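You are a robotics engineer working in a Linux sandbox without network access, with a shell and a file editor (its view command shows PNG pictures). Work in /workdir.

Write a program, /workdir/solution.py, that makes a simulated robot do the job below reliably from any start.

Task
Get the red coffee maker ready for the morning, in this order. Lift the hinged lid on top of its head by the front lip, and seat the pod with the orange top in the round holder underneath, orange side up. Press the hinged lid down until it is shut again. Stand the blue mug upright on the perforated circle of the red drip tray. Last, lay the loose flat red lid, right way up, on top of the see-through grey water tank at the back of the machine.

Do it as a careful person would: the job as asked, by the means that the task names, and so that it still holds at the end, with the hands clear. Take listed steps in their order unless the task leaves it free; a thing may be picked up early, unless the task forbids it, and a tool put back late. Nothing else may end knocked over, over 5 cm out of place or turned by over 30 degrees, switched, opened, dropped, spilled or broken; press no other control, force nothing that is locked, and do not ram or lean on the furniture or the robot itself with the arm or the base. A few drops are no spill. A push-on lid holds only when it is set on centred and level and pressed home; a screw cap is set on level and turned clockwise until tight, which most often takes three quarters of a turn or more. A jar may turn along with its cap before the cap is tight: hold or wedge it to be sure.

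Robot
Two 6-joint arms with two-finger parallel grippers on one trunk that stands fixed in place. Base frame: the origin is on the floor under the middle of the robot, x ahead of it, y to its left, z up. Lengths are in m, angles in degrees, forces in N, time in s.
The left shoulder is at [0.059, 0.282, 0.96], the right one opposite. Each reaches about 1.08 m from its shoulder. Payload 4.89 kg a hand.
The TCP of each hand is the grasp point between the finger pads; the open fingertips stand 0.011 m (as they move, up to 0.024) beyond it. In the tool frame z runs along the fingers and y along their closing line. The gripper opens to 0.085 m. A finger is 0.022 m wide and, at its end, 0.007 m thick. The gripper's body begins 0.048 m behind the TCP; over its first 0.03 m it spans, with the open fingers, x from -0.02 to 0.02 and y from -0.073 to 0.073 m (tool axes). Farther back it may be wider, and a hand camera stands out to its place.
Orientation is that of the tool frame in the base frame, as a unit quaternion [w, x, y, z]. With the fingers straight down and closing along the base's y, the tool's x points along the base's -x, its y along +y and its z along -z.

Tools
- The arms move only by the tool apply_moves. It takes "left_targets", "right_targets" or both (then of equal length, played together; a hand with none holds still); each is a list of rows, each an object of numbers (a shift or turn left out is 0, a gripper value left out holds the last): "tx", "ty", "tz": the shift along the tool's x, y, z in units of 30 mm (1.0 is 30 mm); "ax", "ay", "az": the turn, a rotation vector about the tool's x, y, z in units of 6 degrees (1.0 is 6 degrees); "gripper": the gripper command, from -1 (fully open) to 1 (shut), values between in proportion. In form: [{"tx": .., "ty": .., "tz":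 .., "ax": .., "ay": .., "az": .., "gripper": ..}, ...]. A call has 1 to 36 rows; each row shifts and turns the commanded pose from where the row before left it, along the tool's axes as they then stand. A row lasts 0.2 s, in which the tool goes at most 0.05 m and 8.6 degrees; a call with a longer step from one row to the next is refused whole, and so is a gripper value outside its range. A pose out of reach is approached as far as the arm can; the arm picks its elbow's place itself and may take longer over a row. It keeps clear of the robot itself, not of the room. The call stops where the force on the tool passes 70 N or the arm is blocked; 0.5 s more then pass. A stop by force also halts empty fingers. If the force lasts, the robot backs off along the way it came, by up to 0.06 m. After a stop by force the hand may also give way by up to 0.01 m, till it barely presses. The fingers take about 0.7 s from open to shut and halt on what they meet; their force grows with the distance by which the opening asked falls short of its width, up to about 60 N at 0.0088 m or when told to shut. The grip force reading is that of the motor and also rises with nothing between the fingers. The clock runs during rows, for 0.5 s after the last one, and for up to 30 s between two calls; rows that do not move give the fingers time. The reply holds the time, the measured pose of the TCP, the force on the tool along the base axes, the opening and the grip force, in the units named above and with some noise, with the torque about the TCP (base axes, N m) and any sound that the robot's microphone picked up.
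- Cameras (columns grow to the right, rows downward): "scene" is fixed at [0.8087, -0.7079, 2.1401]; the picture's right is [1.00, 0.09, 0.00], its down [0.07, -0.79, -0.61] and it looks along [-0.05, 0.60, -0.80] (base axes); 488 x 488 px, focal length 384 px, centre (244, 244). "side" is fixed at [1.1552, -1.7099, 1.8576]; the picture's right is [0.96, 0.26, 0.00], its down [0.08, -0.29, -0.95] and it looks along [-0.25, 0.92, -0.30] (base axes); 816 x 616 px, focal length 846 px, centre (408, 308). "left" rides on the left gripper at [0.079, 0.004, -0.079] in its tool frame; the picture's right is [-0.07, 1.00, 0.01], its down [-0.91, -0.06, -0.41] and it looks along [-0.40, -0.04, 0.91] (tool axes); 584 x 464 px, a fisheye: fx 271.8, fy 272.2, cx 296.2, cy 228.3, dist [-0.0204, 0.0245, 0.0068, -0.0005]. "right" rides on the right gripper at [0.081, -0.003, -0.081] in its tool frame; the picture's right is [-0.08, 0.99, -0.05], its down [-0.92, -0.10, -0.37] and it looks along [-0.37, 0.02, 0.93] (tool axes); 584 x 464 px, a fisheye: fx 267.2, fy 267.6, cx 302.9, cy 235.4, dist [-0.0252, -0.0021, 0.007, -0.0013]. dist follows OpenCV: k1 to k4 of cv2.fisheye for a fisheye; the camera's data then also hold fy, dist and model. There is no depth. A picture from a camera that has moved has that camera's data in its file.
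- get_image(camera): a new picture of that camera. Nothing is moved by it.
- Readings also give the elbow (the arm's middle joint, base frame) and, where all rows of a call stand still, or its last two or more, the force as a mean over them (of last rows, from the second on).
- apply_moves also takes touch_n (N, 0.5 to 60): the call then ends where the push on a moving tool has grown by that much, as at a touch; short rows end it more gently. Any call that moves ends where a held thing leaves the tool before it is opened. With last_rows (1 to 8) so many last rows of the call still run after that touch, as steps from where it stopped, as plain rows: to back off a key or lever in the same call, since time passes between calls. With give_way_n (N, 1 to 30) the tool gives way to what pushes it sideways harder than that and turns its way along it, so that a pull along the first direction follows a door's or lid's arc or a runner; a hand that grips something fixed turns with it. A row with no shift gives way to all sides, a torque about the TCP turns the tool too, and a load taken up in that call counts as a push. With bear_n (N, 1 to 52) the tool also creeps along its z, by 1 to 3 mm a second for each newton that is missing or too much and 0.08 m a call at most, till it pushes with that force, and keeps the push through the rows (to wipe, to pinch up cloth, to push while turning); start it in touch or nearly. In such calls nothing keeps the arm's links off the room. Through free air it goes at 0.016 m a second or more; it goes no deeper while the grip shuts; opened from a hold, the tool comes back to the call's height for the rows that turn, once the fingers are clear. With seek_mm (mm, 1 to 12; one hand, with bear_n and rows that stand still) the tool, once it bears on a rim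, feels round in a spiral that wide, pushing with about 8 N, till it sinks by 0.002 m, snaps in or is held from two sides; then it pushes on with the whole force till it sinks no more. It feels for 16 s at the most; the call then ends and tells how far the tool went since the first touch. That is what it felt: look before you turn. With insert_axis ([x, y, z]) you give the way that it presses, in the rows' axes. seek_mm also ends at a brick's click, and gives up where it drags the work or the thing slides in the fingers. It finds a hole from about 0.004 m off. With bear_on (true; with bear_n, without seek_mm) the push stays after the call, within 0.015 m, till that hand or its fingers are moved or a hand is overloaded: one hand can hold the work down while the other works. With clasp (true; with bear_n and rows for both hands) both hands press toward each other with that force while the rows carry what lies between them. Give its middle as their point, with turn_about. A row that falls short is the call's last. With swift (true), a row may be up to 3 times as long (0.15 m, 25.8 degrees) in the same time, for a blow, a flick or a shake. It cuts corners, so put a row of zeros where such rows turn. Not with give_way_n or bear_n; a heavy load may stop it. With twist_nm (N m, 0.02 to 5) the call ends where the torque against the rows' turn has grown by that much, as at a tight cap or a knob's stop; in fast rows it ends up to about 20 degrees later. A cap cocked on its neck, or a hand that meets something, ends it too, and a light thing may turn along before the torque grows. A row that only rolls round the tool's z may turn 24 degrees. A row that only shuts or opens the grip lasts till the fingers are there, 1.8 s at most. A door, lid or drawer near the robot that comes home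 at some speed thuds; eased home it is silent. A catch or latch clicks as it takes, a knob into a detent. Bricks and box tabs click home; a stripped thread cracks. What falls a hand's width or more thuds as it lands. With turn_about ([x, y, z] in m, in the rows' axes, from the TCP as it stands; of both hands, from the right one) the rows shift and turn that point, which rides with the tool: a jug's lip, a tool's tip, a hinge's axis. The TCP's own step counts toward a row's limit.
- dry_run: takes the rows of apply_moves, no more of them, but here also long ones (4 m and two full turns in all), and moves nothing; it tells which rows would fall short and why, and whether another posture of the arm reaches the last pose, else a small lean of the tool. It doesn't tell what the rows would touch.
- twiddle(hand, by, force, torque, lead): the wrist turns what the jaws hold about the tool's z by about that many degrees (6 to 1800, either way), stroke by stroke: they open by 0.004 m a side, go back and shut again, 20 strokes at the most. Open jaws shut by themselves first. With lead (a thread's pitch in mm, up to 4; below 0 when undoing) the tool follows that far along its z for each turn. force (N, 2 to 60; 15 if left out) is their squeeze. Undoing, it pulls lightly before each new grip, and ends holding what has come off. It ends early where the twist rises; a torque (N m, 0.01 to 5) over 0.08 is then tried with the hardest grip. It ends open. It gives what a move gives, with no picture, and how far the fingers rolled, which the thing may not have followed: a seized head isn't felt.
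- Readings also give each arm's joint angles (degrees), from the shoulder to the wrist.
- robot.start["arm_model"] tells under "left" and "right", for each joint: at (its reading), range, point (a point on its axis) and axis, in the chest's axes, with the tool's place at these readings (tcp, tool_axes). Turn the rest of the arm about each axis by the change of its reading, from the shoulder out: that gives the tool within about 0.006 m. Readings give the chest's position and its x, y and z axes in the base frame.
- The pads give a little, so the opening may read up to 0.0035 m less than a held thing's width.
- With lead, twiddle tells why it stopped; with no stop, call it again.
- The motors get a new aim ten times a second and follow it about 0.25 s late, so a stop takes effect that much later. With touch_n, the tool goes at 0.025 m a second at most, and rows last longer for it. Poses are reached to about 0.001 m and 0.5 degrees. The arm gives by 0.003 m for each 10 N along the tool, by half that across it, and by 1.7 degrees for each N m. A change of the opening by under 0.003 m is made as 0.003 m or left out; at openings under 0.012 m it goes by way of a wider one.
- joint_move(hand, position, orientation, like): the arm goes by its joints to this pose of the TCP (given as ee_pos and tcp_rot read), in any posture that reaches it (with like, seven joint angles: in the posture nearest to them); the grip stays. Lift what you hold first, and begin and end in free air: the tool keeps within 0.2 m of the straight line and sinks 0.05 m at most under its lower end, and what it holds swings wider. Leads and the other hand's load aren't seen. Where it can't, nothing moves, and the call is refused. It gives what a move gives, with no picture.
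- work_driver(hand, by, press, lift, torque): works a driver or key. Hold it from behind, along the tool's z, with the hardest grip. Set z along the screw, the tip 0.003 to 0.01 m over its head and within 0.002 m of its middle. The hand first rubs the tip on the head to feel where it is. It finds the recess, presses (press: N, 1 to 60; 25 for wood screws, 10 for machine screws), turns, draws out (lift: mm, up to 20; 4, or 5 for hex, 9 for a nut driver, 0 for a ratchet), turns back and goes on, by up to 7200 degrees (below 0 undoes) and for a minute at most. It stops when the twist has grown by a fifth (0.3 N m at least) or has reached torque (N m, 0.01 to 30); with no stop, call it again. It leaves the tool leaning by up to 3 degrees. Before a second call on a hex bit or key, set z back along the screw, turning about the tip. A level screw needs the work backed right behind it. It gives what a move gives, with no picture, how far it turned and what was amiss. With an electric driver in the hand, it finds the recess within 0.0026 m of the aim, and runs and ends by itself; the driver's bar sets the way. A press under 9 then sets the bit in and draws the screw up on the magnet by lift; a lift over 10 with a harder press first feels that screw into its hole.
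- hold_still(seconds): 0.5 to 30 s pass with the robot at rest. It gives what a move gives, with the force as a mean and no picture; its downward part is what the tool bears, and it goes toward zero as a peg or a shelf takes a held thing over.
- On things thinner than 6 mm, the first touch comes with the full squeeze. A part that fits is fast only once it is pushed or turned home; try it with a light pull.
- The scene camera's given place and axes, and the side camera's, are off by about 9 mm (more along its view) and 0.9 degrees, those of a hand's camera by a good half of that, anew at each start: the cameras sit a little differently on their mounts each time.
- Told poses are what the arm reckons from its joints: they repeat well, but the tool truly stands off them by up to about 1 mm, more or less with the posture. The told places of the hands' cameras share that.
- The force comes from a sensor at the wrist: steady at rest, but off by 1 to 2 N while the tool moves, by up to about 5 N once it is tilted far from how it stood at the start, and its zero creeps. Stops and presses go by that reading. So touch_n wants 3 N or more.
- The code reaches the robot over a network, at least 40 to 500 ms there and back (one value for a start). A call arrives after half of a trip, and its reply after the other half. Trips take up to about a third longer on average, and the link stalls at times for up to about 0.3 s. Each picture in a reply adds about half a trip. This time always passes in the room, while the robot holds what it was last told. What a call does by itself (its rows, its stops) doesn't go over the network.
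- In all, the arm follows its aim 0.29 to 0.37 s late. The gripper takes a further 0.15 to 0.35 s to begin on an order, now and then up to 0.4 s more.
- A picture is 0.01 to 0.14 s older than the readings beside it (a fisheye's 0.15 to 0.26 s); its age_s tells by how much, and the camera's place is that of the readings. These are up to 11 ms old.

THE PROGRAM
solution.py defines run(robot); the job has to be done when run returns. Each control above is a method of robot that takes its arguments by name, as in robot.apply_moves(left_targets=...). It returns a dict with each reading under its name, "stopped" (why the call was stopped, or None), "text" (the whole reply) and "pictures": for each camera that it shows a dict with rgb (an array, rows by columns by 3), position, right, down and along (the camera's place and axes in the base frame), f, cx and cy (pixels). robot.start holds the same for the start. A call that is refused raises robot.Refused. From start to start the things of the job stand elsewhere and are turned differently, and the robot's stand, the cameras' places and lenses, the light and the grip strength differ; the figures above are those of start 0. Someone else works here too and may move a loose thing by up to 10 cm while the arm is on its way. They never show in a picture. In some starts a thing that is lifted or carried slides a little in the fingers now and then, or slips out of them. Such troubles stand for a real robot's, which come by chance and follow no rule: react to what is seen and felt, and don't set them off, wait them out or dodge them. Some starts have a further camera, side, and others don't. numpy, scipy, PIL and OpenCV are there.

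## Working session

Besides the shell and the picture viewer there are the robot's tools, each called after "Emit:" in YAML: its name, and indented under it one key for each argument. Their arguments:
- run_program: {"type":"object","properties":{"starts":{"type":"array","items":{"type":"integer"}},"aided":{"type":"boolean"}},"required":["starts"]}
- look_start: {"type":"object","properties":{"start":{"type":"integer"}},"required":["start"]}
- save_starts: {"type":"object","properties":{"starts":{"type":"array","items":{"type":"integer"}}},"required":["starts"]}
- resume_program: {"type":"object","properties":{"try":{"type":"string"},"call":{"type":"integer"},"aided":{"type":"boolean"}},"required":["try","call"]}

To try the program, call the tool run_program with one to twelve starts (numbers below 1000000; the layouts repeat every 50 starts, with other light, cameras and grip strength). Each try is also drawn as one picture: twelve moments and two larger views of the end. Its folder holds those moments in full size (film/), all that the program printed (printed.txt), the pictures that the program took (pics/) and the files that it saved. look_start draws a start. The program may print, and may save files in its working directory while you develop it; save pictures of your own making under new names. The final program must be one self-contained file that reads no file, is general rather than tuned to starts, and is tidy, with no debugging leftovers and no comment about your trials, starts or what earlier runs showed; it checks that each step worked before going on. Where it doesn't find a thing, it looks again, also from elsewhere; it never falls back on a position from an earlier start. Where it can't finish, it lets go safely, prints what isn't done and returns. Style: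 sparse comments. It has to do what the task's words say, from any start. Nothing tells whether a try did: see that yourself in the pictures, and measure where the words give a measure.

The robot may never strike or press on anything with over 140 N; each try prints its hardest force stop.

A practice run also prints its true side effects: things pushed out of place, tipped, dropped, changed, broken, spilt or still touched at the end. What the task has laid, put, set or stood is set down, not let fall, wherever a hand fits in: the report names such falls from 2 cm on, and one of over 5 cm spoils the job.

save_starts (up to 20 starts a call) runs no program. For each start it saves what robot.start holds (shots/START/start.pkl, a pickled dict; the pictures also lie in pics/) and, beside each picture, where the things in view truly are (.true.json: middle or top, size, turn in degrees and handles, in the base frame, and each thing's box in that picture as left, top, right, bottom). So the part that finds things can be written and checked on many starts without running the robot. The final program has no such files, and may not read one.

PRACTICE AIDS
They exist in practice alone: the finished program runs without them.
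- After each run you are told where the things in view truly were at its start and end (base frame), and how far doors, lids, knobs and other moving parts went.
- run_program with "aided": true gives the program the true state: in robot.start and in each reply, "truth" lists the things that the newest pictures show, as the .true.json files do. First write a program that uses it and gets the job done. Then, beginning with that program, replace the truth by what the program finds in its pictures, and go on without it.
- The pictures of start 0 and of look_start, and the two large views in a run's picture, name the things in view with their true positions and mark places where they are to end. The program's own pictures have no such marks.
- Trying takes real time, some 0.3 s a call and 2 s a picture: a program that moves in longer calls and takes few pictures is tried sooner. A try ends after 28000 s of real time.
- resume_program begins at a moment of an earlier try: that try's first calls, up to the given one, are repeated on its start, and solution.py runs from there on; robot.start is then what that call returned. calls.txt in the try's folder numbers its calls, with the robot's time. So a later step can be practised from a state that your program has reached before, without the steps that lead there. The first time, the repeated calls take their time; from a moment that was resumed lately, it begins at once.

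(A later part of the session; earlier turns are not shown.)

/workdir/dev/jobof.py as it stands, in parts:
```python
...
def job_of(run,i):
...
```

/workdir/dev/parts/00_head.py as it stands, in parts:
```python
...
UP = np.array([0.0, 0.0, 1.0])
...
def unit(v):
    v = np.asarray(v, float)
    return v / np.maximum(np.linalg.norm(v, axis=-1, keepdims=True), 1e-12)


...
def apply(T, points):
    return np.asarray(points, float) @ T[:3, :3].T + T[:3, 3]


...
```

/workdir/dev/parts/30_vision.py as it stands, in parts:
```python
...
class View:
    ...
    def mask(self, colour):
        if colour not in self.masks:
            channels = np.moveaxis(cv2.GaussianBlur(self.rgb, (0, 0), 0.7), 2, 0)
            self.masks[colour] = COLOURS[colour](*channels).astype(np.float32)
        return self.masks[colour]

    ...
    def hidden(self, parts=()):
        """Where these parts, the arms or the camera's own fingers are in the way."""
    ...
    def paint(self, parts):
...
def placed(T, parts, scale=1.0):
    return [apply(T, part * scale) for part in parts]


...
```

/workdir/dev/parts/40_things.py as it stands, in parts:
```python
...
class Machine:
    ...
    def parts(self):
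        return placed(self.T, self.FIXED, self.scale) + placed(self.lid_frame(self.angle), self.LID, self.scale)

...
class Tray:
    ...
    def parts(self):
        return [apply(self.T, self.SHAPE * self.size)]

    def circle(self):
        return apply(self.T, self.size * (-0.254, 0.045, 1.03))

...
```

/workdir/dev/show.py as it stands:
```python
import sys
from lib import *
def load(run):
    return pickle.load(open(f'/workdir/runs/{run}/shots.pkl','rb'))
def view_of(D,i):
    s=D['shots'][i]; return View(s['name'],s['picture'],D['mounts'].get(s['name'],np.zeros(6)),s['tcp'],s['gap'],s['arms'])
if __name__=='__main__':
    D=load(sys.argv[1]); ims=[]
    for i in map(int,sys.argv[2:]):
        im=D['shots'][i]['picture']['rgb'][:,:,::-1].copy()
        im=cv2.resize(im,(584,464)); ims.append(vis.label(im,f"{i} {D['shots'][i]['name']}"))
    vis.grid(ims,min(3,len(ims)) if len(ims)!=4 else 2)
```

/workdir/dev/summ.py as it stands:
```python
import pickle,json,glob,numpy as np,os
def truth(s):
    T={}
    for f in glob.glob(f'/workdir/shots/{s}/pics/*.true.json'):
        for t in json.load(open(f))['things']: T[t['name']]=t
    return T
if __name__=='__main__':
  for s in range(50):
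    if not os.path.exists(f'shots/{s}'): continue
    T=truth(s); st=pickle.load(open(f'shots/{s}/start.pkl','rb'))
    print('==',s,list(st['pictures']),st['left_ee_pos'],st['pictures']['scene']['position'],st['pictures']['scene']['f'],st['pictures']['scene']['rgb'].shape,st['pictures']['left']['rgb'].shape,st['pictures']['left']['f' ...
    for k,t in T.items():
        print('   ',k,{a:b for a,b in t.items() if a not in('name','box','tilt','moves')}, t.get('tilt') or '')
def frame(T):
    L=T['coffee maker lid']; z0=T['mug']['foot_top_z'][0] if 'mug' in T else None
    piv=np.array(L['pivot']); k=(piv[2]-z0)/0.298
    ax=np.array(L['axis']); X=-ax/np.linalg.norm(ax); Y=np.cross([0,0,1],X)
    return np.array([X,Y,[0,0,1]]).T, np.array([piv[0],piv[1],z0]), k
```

```bash
cd /workdir/dev; cat parts/30_vision.py parts/50_find.py
```

```text
# ---------------------------------------------------------------- pictures and outlines

def told_pose(picture):
    axes = np.array([picture["right"], picture["down"], picture["along"]]).T
    return pose(picture["position"], Rotation.from_matrix(axes).as_matrix())


class View:
    """A picture with its camera's model; mount is the shared correction of that camera's told pose."""

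    def __init__(self, name, picture, mount, tcp=None, gap=None, arms=()):
        self.name, self.mount, self.tcp, self.gap, self.arms = name, mount, tcp, gap, arms
        self.rgb = np.asarray(picture["rgb"], np.float32)
        self.told = told_pose(picture)
        self.pivot = np.zeros(3) if tcp is None else apply(inverse(self.told) @ tcp, (0.005, 0, -0.008))
        self.focal = np.array([picture["f"], picture.get("fy", picture["f"])])
        self.centre = np.array([picture["cx"], picture["cy"]]) - 0.5
        self.dist = np.array(picture["dist"]) if picture.get("model") == "fisheye" else None
        self.size = np.array(self.rgb.shape[1::-1])
        self.rgb = self.rgb * self.white_balance()
        self.masks = {}

    def white_balance(self):
        pixels = self.rgb[::3, ::3].reshape(-1, 3)
        pale = pixels[(pixels.min(1) > 0.62 * pixels.max(1)) & (pixels.max(1) > 40) & (pixels.max(1) < 250)]
        if len(pale) < 200:
            return np.ones(3, np.float32)
        white = np.median(pale[pale.sum(1) >= np.percentile(pale.sum(1), 60)], 0)
        return (white.mean() / white * np.clip(190 / white.mean(), 0.7, 2.0)).astype(np.float32)

    def camera(self, mount=None):
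        mount = self.mount if mount is None else mount
        return self.told @ pose(self.pivot + mount[:3], cv2.Rodrigues(np.radians(mount[3:]))[0]) @ pose(-self.pivot)

    def bend(self, angle):
        return angle * np.polyval([*self.dist[::-1], 1.0], angle * angle)

    def project(self, points, mount=None):
        c = apply(inverse(self.camera(mount)), points)
        if self.dist is None:
            scale = 1 / np.maximum(c[..., 2], 1e-3)
        else:
            r = np.hypot(c[..., 0], c[..., 1]) + 1e-12
            scale = self.bend(np.minimum(np.arctan2(r, c[..., 2]), 1.5)) / r
        return c[..., :2] * scale[..., None] * self.focal + self.centre

    def rays(self, pixels):
        xy = (np.asarray(pixels, float) - self.centre) / self.focal
        if self.dist is not None:
            r = np.linalg.norm(xy, axis=-1, keepdims=True) + 1e-12
            angles = np.linspace(0, 1.45, 300)
            xy = xy / r * np.tan(np.interp(r, self.bend(angles), angles))
        return unit(np.concatenate([xy, np.ones_like(xy[..., :1])], -1)) @ self.camera()[:3, :3].T

    def on_plane(self, pixels, height):
        eye, rays = self.camera()[:3, 3], self.rays(pixels)
        return eye + rays * ((height - eye[2]) / np.minimum(rays[..., 2:], -1e-3))

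    def inside(self, pixels, border=4):
        ok = ((pixels >= border) & (pixels < self.size - 1 - border)).all(-1)
        if self.dist is not None:
            ok &= np.linalg.norm(pixels - self.centre, axis=-1) < self.size[0] / 2 - 12 - border
        return ok

    def sample(self, image, pixels):
        flat = np.asarray(pixels, np.float32).reshape(-1, pixels.shape[-2], 2)
        values = cv2.remap(image, flat[..., 0], flat[..., 1], cv2.INTER_LINEAR, borderMode=cv2.BORDER_REPLICATE)
        return values.reshape(pixels.shape[:-1] + image.shape[2:])

    def mask(self, colour):
        if colour not in self.masks:
            channels = np.moveaxis(cv2.GaussianBlur(self.rgb, (0, 0), 0.7), 2, 0)
            self.masks[colour] = COLOURS[colour](*channels).astype(np.float32)
        return self.masks[colour]

    def edges(self):
        """Complex numbers at twice the angle of each edge's normal, of size near 1 where the edge is clear."""
        if "edges" not in self.masks:
            down, right = np.gradient(np.log(cv2.GaussianBlur(self.rgb, (0, 0), 1.2) + 20), axis=(0, 1))
            slope = right + 1j * down
            self.masks["edges"] = (slope ** 2).sum(2) / ((np.abs(slope) ** 2).sum(2) + 0.006 ** 2) * (self.hidden() < 0.5)
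        return self.masks["edges"]

    def along_edges(self, part, shifts):
        """How well the part's outline runs along edges, from -1 to 1, for each shift in pixels."""
        pixels, normals = self.outline([part])[3:]
        at = np.clip(np.round(pixels + shifts[:, None]).astype(int), 0, self.size - 1)
        return (self.edges()[at[..., 1], at[..., 0]] @ (normals @ (1, -1j)) ** 2).real / (len(pixels) + 3)

    def hidden(self, parts=()):
        """Where these parts, the arms or the camera's own fingers are in the way."""
        if "arms" not in self.masks:
            self.masks["arms"] = self.paint([ball[:3] + ball[3] * BALL for ball in self.arms
                                             if unit(apply(inverse(self.told), ball[:3]))[2] > 0.35])
            self.masks["arms"] |= ~self.inside(np.indices(self.size).T, 0)
        if self.tcp is not None:
            parts = list(parts) + placed(self.tcp, finger_cover(self.gap))
        return cv2.dilate(self.paint(parts) | self.masks["arms"], np.ones((5, 5), np.uint8)).astype(np.float32)

    def hulls(self, parts):
        """For each convex part, the indices of the corners that make its outline."""
        eye = self.camera()[:3, 3]
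        out = []
        for part in parts:
            rays = unit(part - eye)
            z = unit(rays.min(0) + rays.max(0))
            x = unit(np.cross(z, (0.3, 0.5, 0.1)))
            flat = rays @ np.array([x, np.cross(z, x)]).T / np.maximum(rays @ z, 0.02)[:, None]
            out.append(cv2.convexHull((flat * 1000).astype(np.float32), returnPoints=False)[:, 0])
        return out

    def paint(self, parts):
        image = np.zeros(self.size[::-1], np.uint8)
        for part, hull in zip(parts, self.hulls(parts)):
            t = np.linspace(0, 1, 1 if self.dist is None else 5, endpoint=False)[:, None]
            ring = part[hull][:, None] * (1 - t) + part[np.roll(hull, -1)][:, None] * t
            if apply(inverse(self.told), part)[:, 2].mean() > 0:
                pixels = np.clip(self.project(ring.reshape(-1, 3)), -3000, 3000)
                cv2.fillPoly(image, [np.round(pixels * 8).astype(np.int32)], 1, shift=3)
        return image

    def outline(self, parts, spacing=3.0):
        """Points on the parts' joint outline, as (corner, next corner, share), with pixels and outward normals."""
        eye, corners = self.camera()[:3, 3], np.vstack(parts)
        firsts = np.cumsum([0] + [len(part) for part in parts])
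        rings = [hull + first for hull, first in zip(self.hulls(parts), firsts)]
        a, b = np.concatenate(rings), np.concatenate([np.roll(ring, -1) for ring in rings])
        owner = np.repeat(np.arange(len(rings)), [len(ring) for ring in rings])
        inward = unit(np.cross(corners[a] - eye, corners[b] - eye))
        lengths = np.linalg.norm(unit(corners[a] - eye) - unit(corners[b] - eye), axis=1) * self.focal[0] + 1e-9
        marks = np.concatenate([[0], np.cumsum(lengths)])
        at = np.arange(spacing / 2, marks[-1], spacing)
        edge = np.searchsorted(marks, at) - 1
        share = ((at - marks[edge]) / lengths[edge])[:, None]
        points = corners[a[edge]] * (1 - share) + corners[b[edge]] * share
        beyond = unit(points - eye) - inward[edge] * 0.7 / self.focal[0]
        depth = np.minimum.reduceat(beyond @ inward.T, np.searchsorted(owner, np.arange(len(rings))), axis=1)
        pixels = self.project(points)
        along = unit(self.project(points + 1e-4 * unit(corners[b[edge]] - corners[a[edge]])) - pixels)
        normals = np.stack([along[:, 1], -along[:, 0]], 1)
        keep = (depth.max(1) < 0) & self.inside(pixels)
        return a[edge][keep], b[edge][keep], share[keep], pixels[keep], normals[keep]

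    def match(self, parts, colour, reach, hidden):
        """Pairs outline points with nearby places where the colour ends."""
        a, b, share, pixels, normals = self.outline(parts, 3.0 if self.tcp is not None else 2.0)
        if len(a):
            free = self.sample(hidden, pixels) < 0.5
            a, b, share, pixels, normals = (v[free] for v in (a, b, share, pixels, normals))
        if not len(a):
            return a, b, share, pixels, normals, 0
        found, good = (self.glaze_ends if "blue" in colour else self.colour_ends)(colour, pixels, normals, reach)
        good &= self.inside(found) & (self.sample(hidden, found) < 0.5)
        return a[good], b[good], share[good], found[good], normals[good], len(a)

    def colour_ends(self, colour, pixels, normals, reach):
        steps = np.arange(-reach - 1, reach + 1.1, 0.5)
        on = self.sample(self.mask(colour), pixels[:, None] + steps[:, None] * normals[:, None]) > 0.5
        ends = on[:, :-5] & on[:, 2:-3] & ~on[:, 3:-2] & ~on[:, 5:]
        offsets = np.where(ends, steps[2:-3] + 0.25, 1e3)
        offset = offsets[np.arange(len(pixels)), np.abs(offsets).argmin(1)]
        good = offset < 1e2
        rough = pixels + np.where(good, offset, 0)[:, None] * normals
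        # The edge lies where the pixel is half the inner colour, half the outer.
        steps = np.arange(-3.5, 3.1, 0.5)
        profile = self.sample(self.rgb, rough[:, None] + steps[:, None] * normals[:, None])
        inner, outer = profile[:, :2].mean(1), profile[:, -2:].mean(1)
        contrast = ((inner - outer) ** 2).sum(1)
        mix = ((profile - outer[:, None]) * (inner - outer)[:, None]).sum(2) / (contrast[:, None] + 1)
        fine = steps[0] - 0.25 + 0.5 * np.clip(2 * mix - 0.5, 0, 1).sum(1)
        return rough + fine[:, None] * normals, good & (contrast > 25 ** 2) & (np.abs(fine + 0.25) < 2)

    def glaze_ends(self, colour, pixels, normals, reach):
        """Blue glaze pales toward its outline, so its end is taken as the sharpest change beside blue."""
        away = normals if colour == "blue" else -normals
        steps = np.arange(-reach - 14, reach + 1.1, 0.5)
        line = pixels[:, None] + steps[:, None] * away[:, None]
        change = ndimage.gaussian_filter1d(self.sample(self.rgb, line), 1.5, axis=1, order=1, mode="nearest")
        slope = np.linalg.norm(change, axis=-1) if colour == "blue" else change[..., 0]
        beside = ndimage.maximum_filter1d(self.sample(self.mask("blue"), line), 25, origin=12) > 0.5
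        peaks = beside & (slope == ndimage.maximum_filter1d(slope, 3)) & (np.abs(steps) <= reach)
        best = (peaks * slope / (1 + (steps / reach) ** 2)).argmax(1)
        before, top, after = (slope[np.arange(len(pixels)), best + i] for i in (-1, 0, 1))
        offset = steps[best] + 0.25 * (after - before) / np.maximum(2 * top - before - after, 1e-3)
        return pixels + offset[:, None] * away, peaks.any(1) & (top > 3.5)


COLOURS = {
    "red": lambda r, g, b: (r > 1.36 * g + 6) & (r > 1.12 * b) & (g - b < 0.27 * (r - b)),
    "orange": lambda r, g, b: ndimage.binary_closing(
        (r > 1.3 * b + 14) & (g - b > 0.24 * (r - b)) & (g - b < 0.78 * (r - b)), np.ones((7, 7))),
    "blue": lambda r, g, b: (b > 1.18 * r + 7) & (b > 1.08 * g + 2),
    "pale": lambda r, g, b: (g > 60) & (r < 1.3 * g) & (b < 1.15 * r),
}
HAND_MOUNT_SPREAD = np.array([0.0002, 0.0002, 0.0004, 0.3, 0.3, 0.15])
FIXED_MOUNT_SPREAD = np.array([0.006, 0.006, 0.013, 0.6, 0.6, 0.6])


class Fit:
    """Fits a shape's numbers to its outline in some views.

    Each term is (view, colour, shape, hidden), where shape maps the numbers to convex parts in the base frame.
    cameras holds the expected mount of each camera whose mount is to be fitted too.
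    """

    def __init__(self, terms, guess, spread, reaches=(12, 8, 5, 3, 3), cameras=()):
        guess, n = np.array(guess, float), len(guess)
        views = {view.name: view for view, *_ in terms if view.name in cameras}
        slots = {name: slice(n + 6 * i, n + 6 * i + 6) for i, name in enumerate(views)}
        prior = np.concatenate([guess] + [cameras[name] for name in views])
        spread = np.concatenate([spread] + [HAND_MOUNT_SPREAD if name in SIDES else FIXED_MOUNT_SPREAD for name in views])
        x = (np.concatenate([guess] + [view.mount for view in views.values()]) - prior) / spread

        def mount_of(view, values):
            return values[slots[view.name]] if view.name in slots else view.mount

        def errors(x):
            values, corners, out = prior + x * spread, {}, []
            for (view, _, shape, _), (a, b, share, found, normals, _) in zip(terms, matches):
                if shape not in corners:
                    corners[shape] = np.vstack(shape(values[:n]))
                points = corners[shape][a] * (1 - share) + corners[shape][b] * share
                out.append(((view.project(points, mount_of(view, values)) - found) * normals).sum(1))
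            return np.concatenate(out)

        for reach in reaches:
            values = (prior + x * spread)[:n]
            matches = [view.match(shape(values), colour, reach, hidden) for view, colour, shape, hidden in terms]
            error = errors(x)
            slope = np.stack([(errors(x + 1e-3 * e) - error) / 1e-3 for e in np.eye(len(x))], 1)
            step = np.zeros(len(x))
            for scale in np.array([1.0, 0.6, 0.4, 0.25, 0.25]) * reach:
                weight = 1 / (1 + ((error + slope @ step) / scale) ** 2) ** 2 / max(reach / 2, 1.5) ** 2
                normal = slope.T @ (slope * weight[:, None]) + np.eye(len(x))
                step = -np.linalg.solve(normal, slope.T @ (weight * error) + x)
            x = x + step
            for name, view in views.items():
                view.mount[:] = (prior + x * spread)[slots[name]]
        self.values = (prior + x * spread)[:n]
        self.count = int((np.abs(errors(x)) < 1.5).sum())
        self.share = self.count / max(sum(m[-1] for m in matches), 1)


def placed(T, parts, scale=1.0):
    return [apply(T, part * scale) for part in parts]


def slab(x0, x1, y0, y1, levels, front, back):
    """A rounded rectangle (corner radii at low and high y) at each (height, inset)."""
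    points = []
    for z, inset in levels:
        for quarter, (x, y, r) in enumerate(((x1, y1, back), (x0, y1, back), (x0, y0, front), (x1, y0, front))):
            angles = np.radians(90 * quarter + np.linspace(0, 90, 7 if r else 1))
            sx, sy = (1, -1, -1, 1)[quarter], (1, 1, -1, -1)[quarter]
            r = max(r, inset)
            points.append(np.stack([x - sx * r + (r - inset) * np.cos(angles),
                                    y - sy * r + (r - inset) * np.sin(angles), z + 0 * angles], 1))
    return np.vstack(points)


CIRCLE = np.array([level(a) for a in range(0, 360, 10)])
BALL = np.array([level(a) * np.cos(e) + UP * np.sin(e) for e in np.radians(np.arange(-80, 81, 20))
                 for a in range(0, 360, 24)])


def lathe(*levels):
    return np.vstack([CIRCLE * radius + UP * z for z, radius in levels])


def block(low, high):
    return np.array([(x, y, z) for x in (low[0], high[0]) for y in (low[1], high[1]) for z in (low[2], high[2])])


def finger_cover(gap):
    """What the gripper hides in its own camera, in the tool frame."""
    half, tip = gap / 2, tip_reach(gap)
    finger = [block((-0.011, half, tip - 0.038), (0.011, half + 0.007, tip)),
              block((-0.008, half + 0.007, tip - 0.04), (0.008, half + 0.014, tip - 0.005)),
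              np.vstack([block((-0.02, half + 0.003, tip - 0.05), (0.02, half + 0.033, tip - 0.039)),
                         block((-0.02, 0.005, -0.076), (0.02, 0.058 + 0.4 * half, -0.07))])]
    return finger + [part * (1, -1, 1) for part in finger] + [block((-0.03, -0.04, -0.085), (0.03, 0.04, -0.052))]


def pad_edges(gap):
    """Points on the finger pads' edges in the tool frame, the edges' directions, and their lighter sides."""
    half, tip, side = gap / 2, tip_reach(gap), 0.0104
    root, rubber, back = tip - 0.0371, half + 0.00177, half + 0.007
    edges = (((-side, half, root + 0.002), (-side, half, tip - 0.005), (-1, 0, 0), 12),
             ((-0.007, half, tip), (0.007, half, tip), (0, 0, 1), 8),
             ((side, rubber, root + 0.002), (side, rubber, tip - 0.005), (0, 1, 0), 12),
             ((side, back, root + 0.002), (side, back, tip - 0.012), (0, -1, 0), 10),
             ((side, rubber + 0.001, root), (side, back - 0.001, root), (0, 0, 1), 6),
             ((-0.008, half, root), (0.009, half, root), (0, 0, 1), 10))
    one = np.array([(point, np.subtract(b, a), lighter) for a, b, lighter, n in edges for point in np.linspace(a, b, n)])
    return np.moveaxis(np.vstack([one, one * (1, -1, 1)]), 1, 0)


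def mount_from_fingers(view):
    """How a hand's camera truly sits, from where it sees the open fingers."""
    points, *directions = pad_edges(view.gap)
    along, lighter = (unit(view.project(apply(view.tcp, points + 1e-4 * unit(v))) - view.project(apply(view.tcp, points)))
                      for v in directions)
    normals = unit(lighter - along * (lighter * along).sum(1, keepdims=True))
    points, grey = apply(view.tcp, points), np.log(view.rgb.mean(2) + 12)
    coarse, fine = (np.gradient(cv2.GaussianBlur(grey, (0, 0), blur))[::-1] for blur in (1.5, 1.0))

    def score(slopes, pixels):
        found = np.stack([ndimage.map_coordinates(s, [pixels[..., 1], pixels[..., 0]], order=1) for s in slopes], -1)
        return np.arcsinh((found * normals).sum(-1) / 0.04).mean(-1)

    shifts = np.mgrid[-14:14.1:0.8, -14:14.1:0.8, -26:26.1:2].reshape(3, -1).T
    scores = score(coarse, view.project(points - (shifts / 1000 @ view.told[:3, :3].T)[:, None]))
    units = np.repeat([0.001, 1.0], 3)
    best = minimize(lambda x: 0.02 * x[3:] @ x[3:] - score(fine, view.project(points, x * units)),
                    [*shifts[np.argmax(scores)], 0, 0, 0], method="Powell",
                    options={"xtol": 0.02, "ftol": 1e-5, "direc": 0.2 * np.eye(6)})
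    return best.x * units


# ---------------------------------------------------------------- finding things in pictures

def blobs(mask, least):
    """The pixels (column, row) of each patch, largest first."""
    count, labels, stats, _ = cv2.connectedComponentsWithStats(mask.astype(np.uint8))
    order = [i for i in 1 + np.argsort(-stats[1:, 4]) if stats[i, 4] >= least]
    return [np.argwhere(labels == i)[:, ::-1] for i in order[:25]]


def agreement(view, parts, colour, hidden):
    """Pixels of the parts that have the colour, less those that don't."""
    shown = view.paint(parts) > hidden
    return float((2 * view.mask(colour)[shown] - 1).sum())


def guess_machine(view):
    """The machine as one view shows it; its distance rests on its usual size."""
    red = cv2.morphologyEx(view.mask("red"), cv2.MORPH_OPEN, np.ones((3, 3), np.uint8))
    red = cv2.morphologyEx(red, cv2.MORPH_CLOSE, np.ones((9, 9), np.uint8))
    eye, best = view.camera()[:3, 3], (0.0, None)
    for pixels in blobs(red, 900)[:3]:
        target = np.zeros_like(red, bool)
        target[pixels[:, 1], pixels[:, 0]] = True
        ray = view.rays(pixels.mean(0))
        for yaw in range(-180, 180, 12):
            middle = eye + ray * 0.25 * view.focal[0] / np.sqrt(len(pixels))
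            for _ in range(3):
                machine = Machine([*(middle - 0.17 * UP), yaw, 0.98, 0.0])
                drawn = view.paint(machine.parts()[:5] + Tray(machine).parts())
                m = cv2.moments(drawn, True)
                if not m["m00"]:
                    break
                off = (ray - view.rays([m["m10"] / m["m00"], m["m01"] / m["m00"]])) * np.linalg.norm(middle - eye)
                middle = eye + (middle + off - eye) * np.sqrt(m["m00"] / len(pixels))
            score = (target & (drawn > 0)).sum() / (target | (drawn > 0)).sum()
            if score > best[0] and 0.55 < machine.counter < 1.3:
                best = score, machine
    return best[1] if best[0] > 0.6 else None


def pixel_area(view, point):
    return (np.linalg.norm(view.told[:3, 3] - point) / view.focal[0]) ** 2


def descend(misfit, steps, evaluations):
    """The change, of about the size of these steps, that makes the misfit least."""
    simplex = np.vstack([np.zeros(len(steps)), np.diag(steps)])
    return minimize(misfit, simplex[0], method="Nelder-Mead", options={"initial_simplex": simplex, "maxfev": evaluations}).x


def place_machine(machine, views, sight=None):
    """Moves a rough guess to where it covers most red and least else, first along the sight it came from."""
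    hidden = [view.hidden() for view in views]
    areas = [pixel_area(view, machine.at((0, 0, 0.15))) for view in views]

    def misfit(values):
        m = Machine([*values, machine.angle])
        parts = m.bulk() + Tray(m).parts()
        return 0.3 * (m.scale - 0.98) ** 2 - sum(a * agreement(v, parts, "red", h) for v, h, a in zip(views, hidden, areas))

    best = machine.values[:5]
    if sight is not None:
        eye = sight.camera()[:3, 3]
        best = min((np.array([*(eye + (best[:3] - eye) * far), machine.yaw, k])
                    for far in np.arange(0.74, 1.2, 0.02) for k in (0.91, 0.98, 1.05)), key=misfit)
    for size in (1.0, -0.4):
        best = best + descend(lambda change: misfit(best + change), size * np.array([0.03, 0.03, 0.03, 8, 0.04]), 80)
    return Machine([*best, machine.angle])


def aim_camera(view, machine):
    """Turns a fixed camera's mount until its picture agrees with the measured machine."""
    parts, hidden = machine.bulk() + Tray(machine).parts(), view.hidden()

    def misfit(angles):
        view.mount[3:5] = angles
        return -agreement(view, parts, "red", hidden)

    view.mount[3:5] = descend(misfit, [1.0, 1.0], 40)


def find_lid_angle(machine, views):
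    """The machine with its hinged lid as the views show it."""
    options = [Machine([*machine.values[:5], angle]) for angle in range(0, 85, 4)]
    hidden = [view.hidden(machine.parts()[:3] + Tray(machine).parts()) for view in views]
    return max(options, key=lambda m: sum(agreement(v, m.parts()[3:], "red", h) for v, h in zip(views, hidden)))


def fit_machine(machine, tray, views, spread, reaches, cameras=(), cover=()):
    def shape(values):
        return Machine(values).parts()

    def behind_tank(view):
        tank = cv2.erode(view.paint([machine.at(Machine.TANK * (1.08, 1.05, -0.24) + Machine.TANK_TOP * (1, 1, 0))]), None)
        return np.maximum(view.hidden(tray.parts() + list(cover)), cv2.dilate(tank, None, iterations=3))

    fit = Fit([(view, "red", shape, behind_tank(view)) for view in views], machine.values, spread, reaches, cameras)
    return Machine(fit.values), fit


def fit_tray(machine, tray, views, search=False):
    def shape(values):
        return Tray(machine, values).parts()

    terms = [(view, "red", shape, view.hidden(machine.parts() + machine.tank())) for view in views]
    values = tray.values
    if search:
        def misfit(change):
            parts = shape(tray.values + np.concatenate([change, np.zeros(3)]))
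            return -sum(agreement(view, parts, "red", hidden) for view, _, _, hidden in terms)

        values = values + np.concatenate([descend(misfit, [0.025, 0.025, 15.0], 70), np.zeros(3)])
    fit = Fit(terms, values, [0.01, 0.01, 6.0] + [0.004 if search else 0.0003] * 3, (10, 7, 5, 3, 3))
    return Tray(machine, fit.values), fit


def fit_standing(thing, T, views, cover, reaches, resize=True):
    """Refines a thing's place and turn. The height may give a little in the fit, but is then kept."""
    def state(v):
        return pose(T[:3, 3] + v[:3], turn(UP, v[3]) @ T[:3, :3]), v[4:]

    spread = [0.02, 0.02, 0.0005, 15.0, *thing.size_spread * (1.0 if resize else 0.02)]
    fit = Fit(thing.terms(views, state, cover), [0, 0, 0, 0, *thing.size], spread, reaches)
    fit.T, fit.size = state(fit.values)
    fit.T[2, 3] = T[2, 3]
    return fit


def fit_pose(thing, T, views, cover, about, play, reaches=(25, 18, 12, 8, 5, 4, 3)):
    """Refines a thing's whole pose; play is how far it may shift and turn in the frame about."""
    def state(v):
        return about @ pose(v[:3], cv2.Rodrigues(np.radians(v[3:]))[0]) @ inverse(about) @ T, thing.size

    fit = Fit(thing.terms(views, state, cover), np.zeros(6), play, reaches)
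    fit.T = state(fit.values)[0]
    return fit


def find_thing(thing, view, machine, tray):
    """The best fit of the thing, standing on the counter, to a patch of its colour."""
    cover = machine.parts() + machine.tank() + tray.parts() if thing.colour == "red" else []
    mask = cv2.morphologyEx(view.mask(thing.colour), cv2.MORPH_CLOSE, np.ones((3, 3), np.uint8))
    eye, fits = view.camera()[:3, 3], []
    for pixels in blobs(mask * (view.hidden(cover) < 0.5), 25):
        points = view.on_plane(pixels, machine.counter + thing.seen_at)[:, :2]
        middle, sides, angle = cv2.minAreaRect((points * 1000).astype(np.float32))
        place = np.array([*np.array(middle) / 1000, machine.counter])
        ratio = np.sort(sides)[::-1] / 1000 / thing.extent
        if not machine.on_counter(place) or ratio.min() < 0.4 or ratio.max() > 1.9:
            continue
        reach = np.clip(0.3 * thing.extent[1] * view.focal[0] / np.linalg.norm(place - eye), 4, 30)
        T = pose(place, turn(UP, angle + 90 * (sides[1] > sides[0])))
        fit = fit_standing(thing, T, [view], cover, np.geomspace(reach, 2.5, 7), resize=view.tcp is not None)
        if fit.share > thing.least_share and fit.count > 12:
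            fits.append(fit)
    return max(fits, key=lambda fit: fit.share * np.sqrt(fit.count), default=None)


def hints(thing, view, machine, tray):
    """Places on the counter where the view shows some of the thing's colour."""
    cover = machine.parts() + machine.tank() + tray.parts() if thing.colour == "red" else []
    mask = view.mask(thing.colour) * (cv2.dilate(view.hidden(cover), None, iterations=4) < 0.5)
    patches = [view.on_plane(pixels, machine.counter + thing.seen_at) for pixels in blobs(mask, 14)]
    return [p.mean(0) for p in patches if machine.on_counter(p.mean(0)) and np.ptp(p, axis=0).max() < 1.8 * thing.extent[0]]


def turn_to_handle(mug, T, views):
    """The mug's pose turned about its axis to where the views show the handle."""
    hidden = [view.hidden(placed(T, mug.parts(mug.size))) for view in views]
    bow = mug.handle()
    handle = [np.vstack([a + block((-4, -6, -4), (4, 6, 4)) / 1000, b + block((-4, -6, -4), (4, 6, 4)) / 1000])
              for a, b in zip(bow, bow[1:])]
    weights = [pixel_area(view, T[:3, 3]) for view in views]
    return max(spun(T, range(0, 360, 3)),
               key=lambda U: sum(w * agreement(v, placed(U, handle), "blue", h) for v, h, w in zip(views, hidden, weights)))


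def spot_fallen(pod, view, machine, space):
    """The pixel at which the view shows the pod's pale body, lying any way."""
    shifts, best = np.mgrid[-22:23:2, -22:23:2].reshape(2, -1).T, (0.45, None)
    pale = cv2.blur(np.maximum(view.mask("pale"), view.mask("orange")), (19, 19)) > 0.9
    pale &= view.hidden(machine.bulk() + machine.tank()) < 0.5
    for pixel in np.mgrid[40:view.size[0]:40, 40:view.size[1]:40].reshape(2, -1).T:
        place = view.on_plane(pixel, machine.counter + pod.height / 2) - UP * pod.height / 2
        if view.inside(pixel, 35) and machine.on_counter(place) and np.linalg.norm(place - view.told[:3, 3]) < 0.5:
            scores = np.max([view.along_edges(apply(pose(place) @ rest, pod.body), shifts) for rest in pod.rests], 0)
            free = space.distance(view.on_plane(pixel + shifts, machine.counter + pod.height / 2) + UP * 0.035) > 0
            scores *= free & pale[tuple((pixel + shifts).T[::-1])]
            if scores.max() > best[0]:
                best = scores.max(), pixel + shifts[scores.argmax()]
    return best[1]


def fit_fallen(pod, views, places):
    """(score, pose) of the pod as it rests near one of the places."""
    def best_shift(T, reach, step):
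        moves = np.mgrid[-reach:reach + 1, -reach:reach + 1, :1].reshape(3, -1).T * step
        body, scores = apply(T, pod.body), 0
        for view in views:
            shifts = view.project(body.mean(0) + moves) - view.project(body.mean(0))
            facing = unit(view.told[:3, 3] - apply(T, UP * pod.height)) @ T[:3, 2]
            top = view.project(apply(T, lathe((pod.height, 0.4 * pod.width)))) + shifts[:, None]
            orange = view.sample(view.mask("orange"), top).mean(1) - 0.25
            scores = scores + view.along_edges(body, shifts) + 0.6 * np.clip(facing - 0.15, 0, 0.5) * orange
        return scores.max() / len(views), shifted(T, moves[scores.argmax()])

    def turned(T, yaw):
        middle = apply(T, UP * pod.height / 2)
        return pose(middle, turn(UP, yaw)) @ shifted(T, -middle)

    rough = sorted((best_shift(pose(place) @ rest, 9, 0.002) for place in places for rest in pod.rests), key=lambda r: -r[0])
    return max((best_shift(turned(T, yaw), 4, 0.0006) for _, T in rough[:4] for yaw in range(-12, 13, 3)), key=lambda r: r[0])
```

```bash
cd /workdir/dev; cat jobof.py lib.py; grep -h "recheck failed" ../runs/03[578]_start*/log.txt | cut -c1-110; for r in 100 106; do grep -n -m12 -A12 "plan pod" ../runs/038_start$r/log.txt | head -14 | cut -c1-150; done
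```

```text
from show import *
import time
class R_: pass
def job_of(run,i):
    D=load(run); s=D['shots'][i]; r=R_(); r.start=pickle.load(open(f"/workdir/shots/{int(run.split('start')[1])%50}/start.pkl",'rb'))
    job=Job(r); job.note=lambda *a: None
    m=job.machine=Machine(s['machine']); job.tray=Tray(m,s['tray']); job.main=job.nearest_arms(m.at((0.02,-0.02,0.17)))[0]
    job.things=job.pod,job.mug,job.tank_lid=[kind(m.scale) for kind in (Pod,Mug,TankLid)]
    for th,(T,size) in zip(job.things,s['things']): th.T=T; th.size=size
    for side in SIDES: job.reply[side+'_joint angles']=np.insert(REST,2,0)
    return job,D
import sys,glob,pickle; sys.path.insert(0,'/workdir/dev')
import vis
from summ import truth,frame
exec(compile(''.join(open(f).read() for f in sorted(glob.glob('/workdir/dev/parts/*.py'))),'ALL','exec'))
[54 p23 117s] recheck failed fit 0.43/79 angle 75.9 /75.5 err [-1.1 -0.4  0.3] yaw -0.2
[58 p24 138s] recheck failed fit 0.42/72 angle 77.1 /76.3 err [ 1.  -1.   0.9] yaw 0.4
[52 p22 117s] recheck failed fit 0.38/71 angle 77.7 /76.6 err [-0.2  0.4  0. ] yaw 0.3
[74 p30 155s] recheck failed fit 0.39/80 angle 76.2 /76.4 err [ 1.4 -0.3  0.9] yaw 0.8
[54 p22 134s] recheck failed fit 0.40/75 angle 76.9 /76.6 err [-0.1  0.6  0.4] yaw 0.6
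[58 p24 124s] recheck failed fit 0.34/80 angle 77.1 /76.7 err [ 0.3 -0.9  0.2] yaw 0.4
[71 p29 157s] recheck failed fit 0.43/115 angle 77.0 /76.0 err [-0.3 -1.2  0.4] yaw 0.2
[23 p9 57s] recheck failed fit 0.11/35 angle 0.0 /0.1 err [120.6  29.4  -2. ] yaw 14.6
[56 p23 128s] recheck failed fit 0.31/84 angle 77.3 /76.4 err [ 0.4 -0.4  1.2] yaw 1.0
[88 p38 177s] recheck failed fit 0.34/77 angle 76.9 /76.4 err [ 0.3 -0.8  0.5] yaw -0.1
[58 p24 122s] recheck failed fit 0.38/76 angle 76.1 /76.0 err [-0.7  0.1  0.9] yaw 0.3
11:[35 p13 90s] plan pod 5.4 left False 45.0 0.0487
12-[38 p14 99s] pick pod err [56.6 27.1  2.3] yaw 0.0 lean 0.0/0
13-[39 p14 103s] down [-1.4 1.3 1.1] [0.0013 0.2817]
14-[41 p15 106s] gripped 0.0447 0.0 [-1.4 1. 0.9]
15-[42 p16 106s] hold fit 0.00/0 [0. 0. 0. 0. 0. 0.] 0.0447  pod err [56.4 27.3  2.3] yaw 0.0 lean 0.5/0
16-[44 p16 110s] TROUBLE the pod is not in the hand
17-[48 p18 120s] located fit 1.00/49 pod err [ 0.6 -0.6  2.3] yaw 0.0 lean 0.0/0
18:[48 p18 120s] plan pod 5.5 left False 45.0 0.0487
19-[51 p19 129s] pick pod err [ 0.6 -0.6  2.3] yaw 0.0 lean 0.0/0
20-[52 p19 133s] down [-0.9 1.6 1.6] [0.001 0.2135]
21-[54 p20 136s] gripped 0.048 16.7 [-0.5 1.4 0.9]
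22-[55 p21 136s] hold fit 0.29/19 [-0.1 0. -1. -0. -0. -0. ] 0.048  pod err [ 0.7 -1.1  1.4] yaw 0.0 lean 0.6/0
23-[57 p22 138s] hold fit 0.28/18 [-0. 0. -0.5 -0. -0.6 -0. ] 0.048  pod err [ 1.2 -1.1  1. ] yaw 0.0 lean 0.0/0
24-[59 p23 141s] hold fit 0.31/20 [-0. -0. -1. -0.3 -0.7 0. ] 0.048  pod err [ 0.9 -1.1  1.2] yaw 0.0 lean 0.8/0
11:[35 p13 88s] plan pod 2.7 left False 35.0 0.0501
12-[38 p14 96s] pick pod err [20.3 90.8  1.6] yaw 0.0 lean 0.0/0
13-[39 p14 100s] down [ 0.1 -0.3 1.1] [0.0004 0.0841]
14-[41 p15 102s] gripped 0.0464 0.1 [ 0.1 -0.1 1.4]
15-[42 p16 102s] hold fit 0.00/0 [0. 0. 0. 0. 0. 0.] 0.0464  pod err [20.3 90.8  1.7] yaw 0.0 lean 0.0/0
16-[44 p16 106s] TROUBLE the pod is not in the hand
17-[54 p21 124s] LYING 27.3 pod err [-44.   -2.4   1.6] yaw 0.0 lean 180.0/0
18-[65 p27 141s] LYING 93.5 pod err [ 0.4 -3.   1.6] yaw 0.0 lean 0.0/0
19:[65 p27 141s] plan pod 2.8 left False 35.0 0.0501
20-[68 p28 151s] pick pod err [ 0.4 -3.   1.6] yaw 0.0 lean 0.0/0
21-[69 p28 155s] down [0.8 0. 0.7] [0.0009 0.2298]
22-[71 p29 156s] gripped 0.0492 19.9 [0.8 0.1 0.7]
23-[72 p30 156s] hold fit 0.00/0 [0. 0. 0. 0. 0. 0.] 0.0492  pod err [2.2 0.4 1.6] yaw 0.0 lean 0.0/0
24-[74 p31 158s] hold fit 0.09/5 [-0. 0. -1.6 0.1 0.5 -0. ] 0.0492  pod err [ 1.7  0.3 -0.3] yaw 0.0 lean 0.5/0
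```

```bash
cd /workdir/dev; cat show.py; cat > t_pres.py <<'E'
from jobof import *
import re,glob
for d in sorted(glob.glob('/workdir/runs/03[578]_start*')):
    run=d.split('/')[-1]; D=None; out=[]; name=None
    for l in open(d+'/log.txt'):
        h=re.search(r'\] plan (pod|mug|tank lid)',l)
        if h: name=h[1]
        h=re.search(r' p(\d+) (\d+)s\] (pick|gripped|hold)',l)
        if h and name=='pod':
            i=int(h[1])
            if D is None: job,D=job_of(run,i)
            v=view_of(D,i); pod=job.pod; pod.T=D['shots'][i]['things'][0][0]
            facing=unit(v.told[:3,3]-apply(pod.T,UP*pod.height))@pod.T[:3,2]
            shown=v.paint(placed(pod.T,pod.parts(None)))>v.hidden()
            near=cv2.dilate(v.paint(placed(pod.T,pod.parts(None))),None,iterations=8)>0
            if h[3]=='hold':
                s=re.search(r'fit (\S+)/',l)[1]; out.append(f"{s}"+('*' if 'SLID' in l else ''))
            else: out.append(f"{'| ' if h[3]=='pick' else ''}f{facing:.2f} {shown.sum()}:{int(v.mask('orange')[near].sum())}")
    print(run,*out)
E
python3 t_pres.py
```

```text
import sys
from lib import *
def load(run):
    return pickle.load(open(f'/workdir/runs/{run}/shots.pkl','rb'))
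def view_of(D,i):
    s=D['shots'][i]; return View(s['name'],s['picture'],D['mounts'].get(s['name'],np.zeros(6)),s['tcp'],s['gap'],s['arms'])
if __name__=='__main__':
    D=load(sys.argv[1]); ims=[]
    for i in map(int,sys.argv[2:]):
        im=D['shots'][i]['picture']['rgb'][:,:,::-1].copy()
        im=cv2.resize(im,(584,464)); ims.append(vis.label(im,f"{i} {D['shots'][i]['name']}"))
    vis.grid(ims,min(3,len(ims)) if len(ims)!=4 else 2)
035_start15 | f0.60 3311:3213 f0.39 4772:4499 0.94 0.97 0.94 0.77 0.94 0.95 0.94 0.98
035_start17 | f0.57 2561:2282 f0.35 3287:1563 0.41 0.39 0.79 0.93 0.65 0.96 0.86 0.88 0.98
035_start19 | f0.45 2700:2544 f0.23 3140:2861 0.90 0.91 0.81 0.97 0.70 0.98 0.86 | f0.45 2656:2493
035_start32 | f1.00 4486:4465 f0.99 8881:8812 0.97 0.99 0.97 0.80 0.99 1.00 0.89 0.84
035_start33 | f0.97 6238:6188 f0.87 11480:10846 0.80 0.80 0.99 | f0.45 2475:2331 f0.21 2551:2024 0.70 0.56 0.57 0.44 0.73 0.70 0.94 0.85
035_start35 | f0.99 4414:4343 f0.99 8969:8824 0.97 0.99 0.99 0.99 0.99 1.00 0.96 0.96
035_start36 | f0.59 3526:3443 f0.35 4546:3643 0.85 0.89 0.98 0.61 0.69 0.80 0.95
035_start37 | f0.96 4864:4684 f1.00 10857:10639 0.94 0.99 0.99 0.77 0.90 0.87 0.92 0.81
035_start38 | f0.57 2521:2305 f0.35 3266:2989 1.00 0.93 0.93 0.46 0.58 0.95 0.96
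035_start39 | f0.42 2383:2242 f0.16 1931:1691 0.89 0.82 0.71 0.85 0.85 0.92 0.92 0.98 0.98
037_start92 | f0.97 5147:4919 f1.00 10092:9710 0.99 0.97 0.99 0.95 0.97 0.97 0.97 0.87
037_start97 | f0.96 4862:4593 f1.00 9959:9713 0.97 0.97 0.97 0.91 0.73 0.82 0.92 0.87 0.79
038_start100 | f0.28 1865:0 f0.02 673:0 0.00 | f0.27 1888:1751 f0.02 650:210 0.29 0.28 0.31 0.15 0.46 0.72 0.57 0.48 0.09
038_start101 | f0.59 3081:2728 f0.36 3987:1369 0.14 0.23 0.82 0.94 0.76 0.98 0.84 0.98 0.94
038_start102 | f0.70 2926:2726 f0.49 4408:3819 0.86 0.91 0.72 0.47 0.00* | f0.97 3867:3563 f1.00 8055:7425 0.37 0.82 0.32* 0.30* 0.47* 0.48* | f0.96 4016:3766 f1.00 8671:8136 0.42 0.91 1.00 0.66 0.99 | f0.70 2935:2771 f0.49 4287:3976 0.98 0.98 0.93 0.69 0.45 0.58 0.49 0.56 0.88
038_start103 | f0.60 3210:3231 f0.37 4455:3431 0.69 0.75 0.00* 0.00* 0.05* 0.03* 0.00*
038_start104 | f0.73 4124:3940 f0.54 6453:4427 0.74 0.75 0.87 0.91 0.94 0.93 0.99
038_start105 | f0.28 1279:826 f0.01 258:0 0.00 0.00 0.00 0.00 0.00 0.04 0.08 0.02
038_start106 | f0.42 1829:0 f0.17 1347:0 0.00 | f0.41 1828:1737 f0.17 1315:295 0.00 0.09 0.02 0.35 0.70 0.85 0.91 1.00 0.87
038_start107 | f0.70 2284:2225 f0.49 3447:3213 1.00 0.88 0.84 1.00 0.94 0.98 0.90
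038_start108 | f0.58 2385:2226 f0.36 3127:2986 0.93 1.00 0.00* | f-0.86 2706:0 f-0.95 5403:0 0.00 0.00 0.00 | f0.90 3670:3388 f0.98 7820:7534 0.52 0.89 0.75 0.98 0.97 | f0.58 2392:2151 f0.36 3139:1886 0.59 0.63 0.85 0.51 0.00*
038_start109 | f0.96 4764:4540 f1.00 10021:9786 1.00 1.00 1.00 0.97 0.92 0.95 0.87 0.92 0.87
038_start110 | f0.42 2345:2247 f0.19 2525:2345 1.00 0.88 0.71 0.90 0.52 0.36 0.88 0.91 0.81
038_start92 | f0.97 5008:4769 f1.00 10182:9857 0.99 0.97 0.96 0.96 0.92 0.96 0.90 0.89
```

```bash
cd /workdir/dev; sed -n 30,42p ../runs/038_start103/log.txt | cut -c1-170; python3 show.py 038_start103 21 22 24 26
```

```text
[70 p26 154s] hold fit 0.00/0 [0. 0. 0. 0. 0. 0.] 0.0445 SLID 11.4 pod err [10.2  2.8 -3.5] yaw 0.0 lean 0.8/29
[70 p26 154s] recheck fit 0.49/92 angle 76.2 /76.9 err [-0.6  0.7 -1. ] yaw -0.6
[72 p26 158s] lowered TOUCH [-1.4 -0.9 0.1] [-0.1 -0. 33.3] pod err [10.8  2.5 -3.1] yaw 0.0 lean 0.1/29
[74 p26 162s] lowered TOUCH [-1.7 -1.1 0.3] [ 3.5 -0.7 30.7] pod err [10.4  2.8 -3.7] yaw 0.0 lean 0.1/32
[76 p26 164s] lowered TOUCH [-0.5 -1.3 0.8] [-3.2 0.6 35. ] pod err [10.6  3.1 -3.4] yaw 0.0 lean 0.3/31
[78 p26 168s] lowered TOUCH [-1.3 0.6 0.9] [ 0.2 -2.3 32.2] pod err [11.1  3.1 -4.2] yaw 0.0 lean 0.3/32
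[80 p26 171s] lowered TOUCH [-1.2 -1.2 0.1] [ 0.1 2.1 33.1] pod err [11.   2.6 -4.3] yaw 0.0 lean 0.2/32
[82 p26 174s] lowered TOUCH [-1.6 -0.6 0.6] [ 5.9 -0.7 28.7] pod err [10.9  2.9 -4.7] yaw 0.0 lean 0.1/33
[84 p26 177s] lowered TOUCH [-0.9 -0.6 0.2] [-5.3 0. 34.3] pod err [ 8.5  2.4 -3.1] yaw 0.0 lean 0.4/26
[86 p26 181s] lowered TOUCH [-1.3 -0.8 0.1] [ 0.2 -0.3 31.9] pod err [ 9.2  2.3 -3.5] yaw 0.0 lean 0.1/27
[91 p28 188s] inspect fit 0.92/97 [ 1.8 0.9 -1.3] pod err [ 0.1  1.  -1.7] yaw 0.0 lean 2.0/0
[91 p28 188s] course 1.2
[94 p28 198s] in [-2.9 -1.9 -1.2] [0.0008 0.438 ]
```

View /workdir/dev/m1.png

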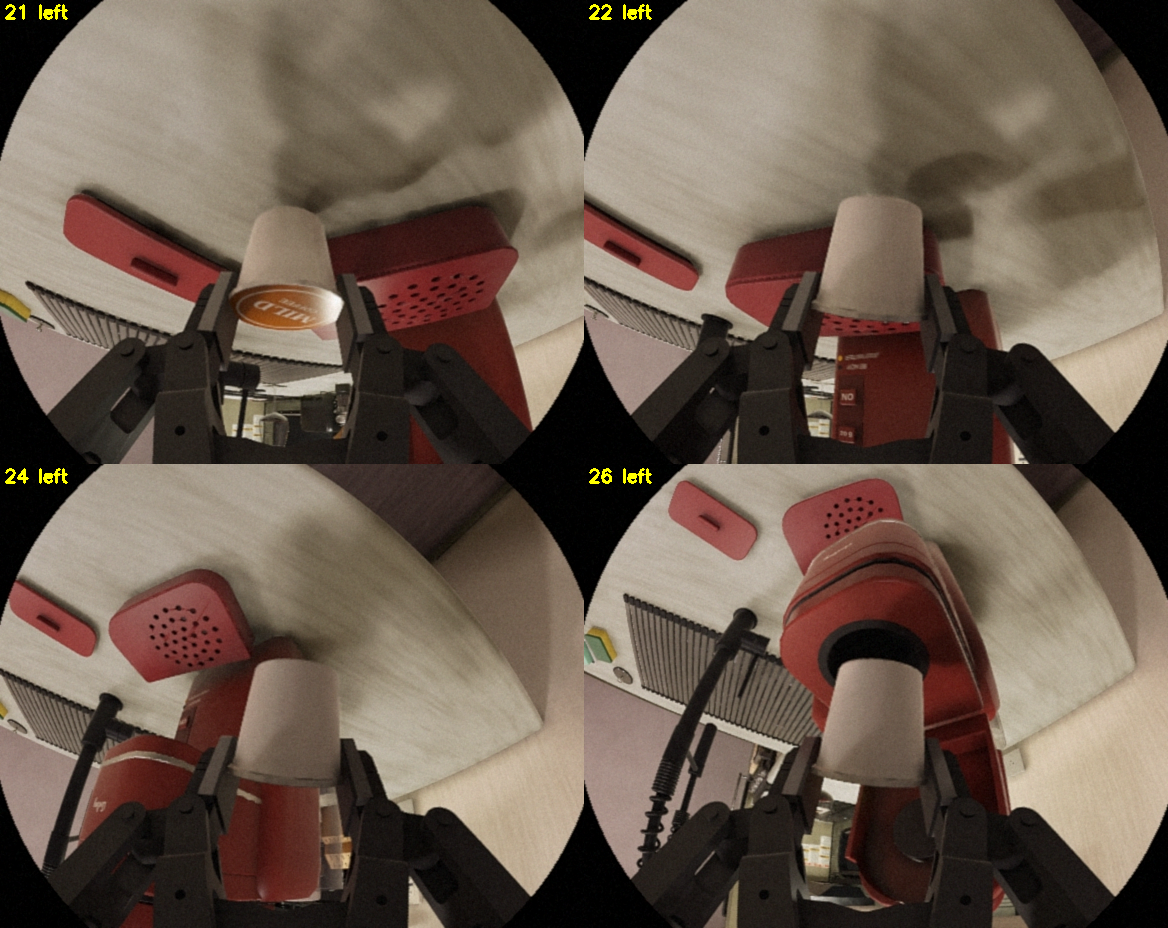

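```bash
cd /workdir/dev; cat > t_x.py <<'E'
from jobof import *
job,D=job_of('038_start103',21)
print(job.tray.circle())
for i in (7,9,21,22,23):
    t=D['shots'][i]['truth']; print(i,t['drip tray']['top'],t['drip tray']['yaw'],t['mild coffee pod']['centre'])
E
python3 t_x.py
```

```text
[0.8422 0.1158 0.9564]
7 [0.843, 0.116, 0.957] -28.0 [0.772, -0.064, 0.944]
9 [0.775, 0.05, 0.957] -41.0 [0.772, -0.064, 0.944]
21 [0.775, 0.05, 0.957] -41.0 [0.772, -0.064, 0.963]
22 [0.792, 0.078, 0.957] -47.0 [0.719, 0.052, 0.965]
23 [0.794, 0.08, 0.957] -48.0 [0.684, 0.153, 0.965]
```

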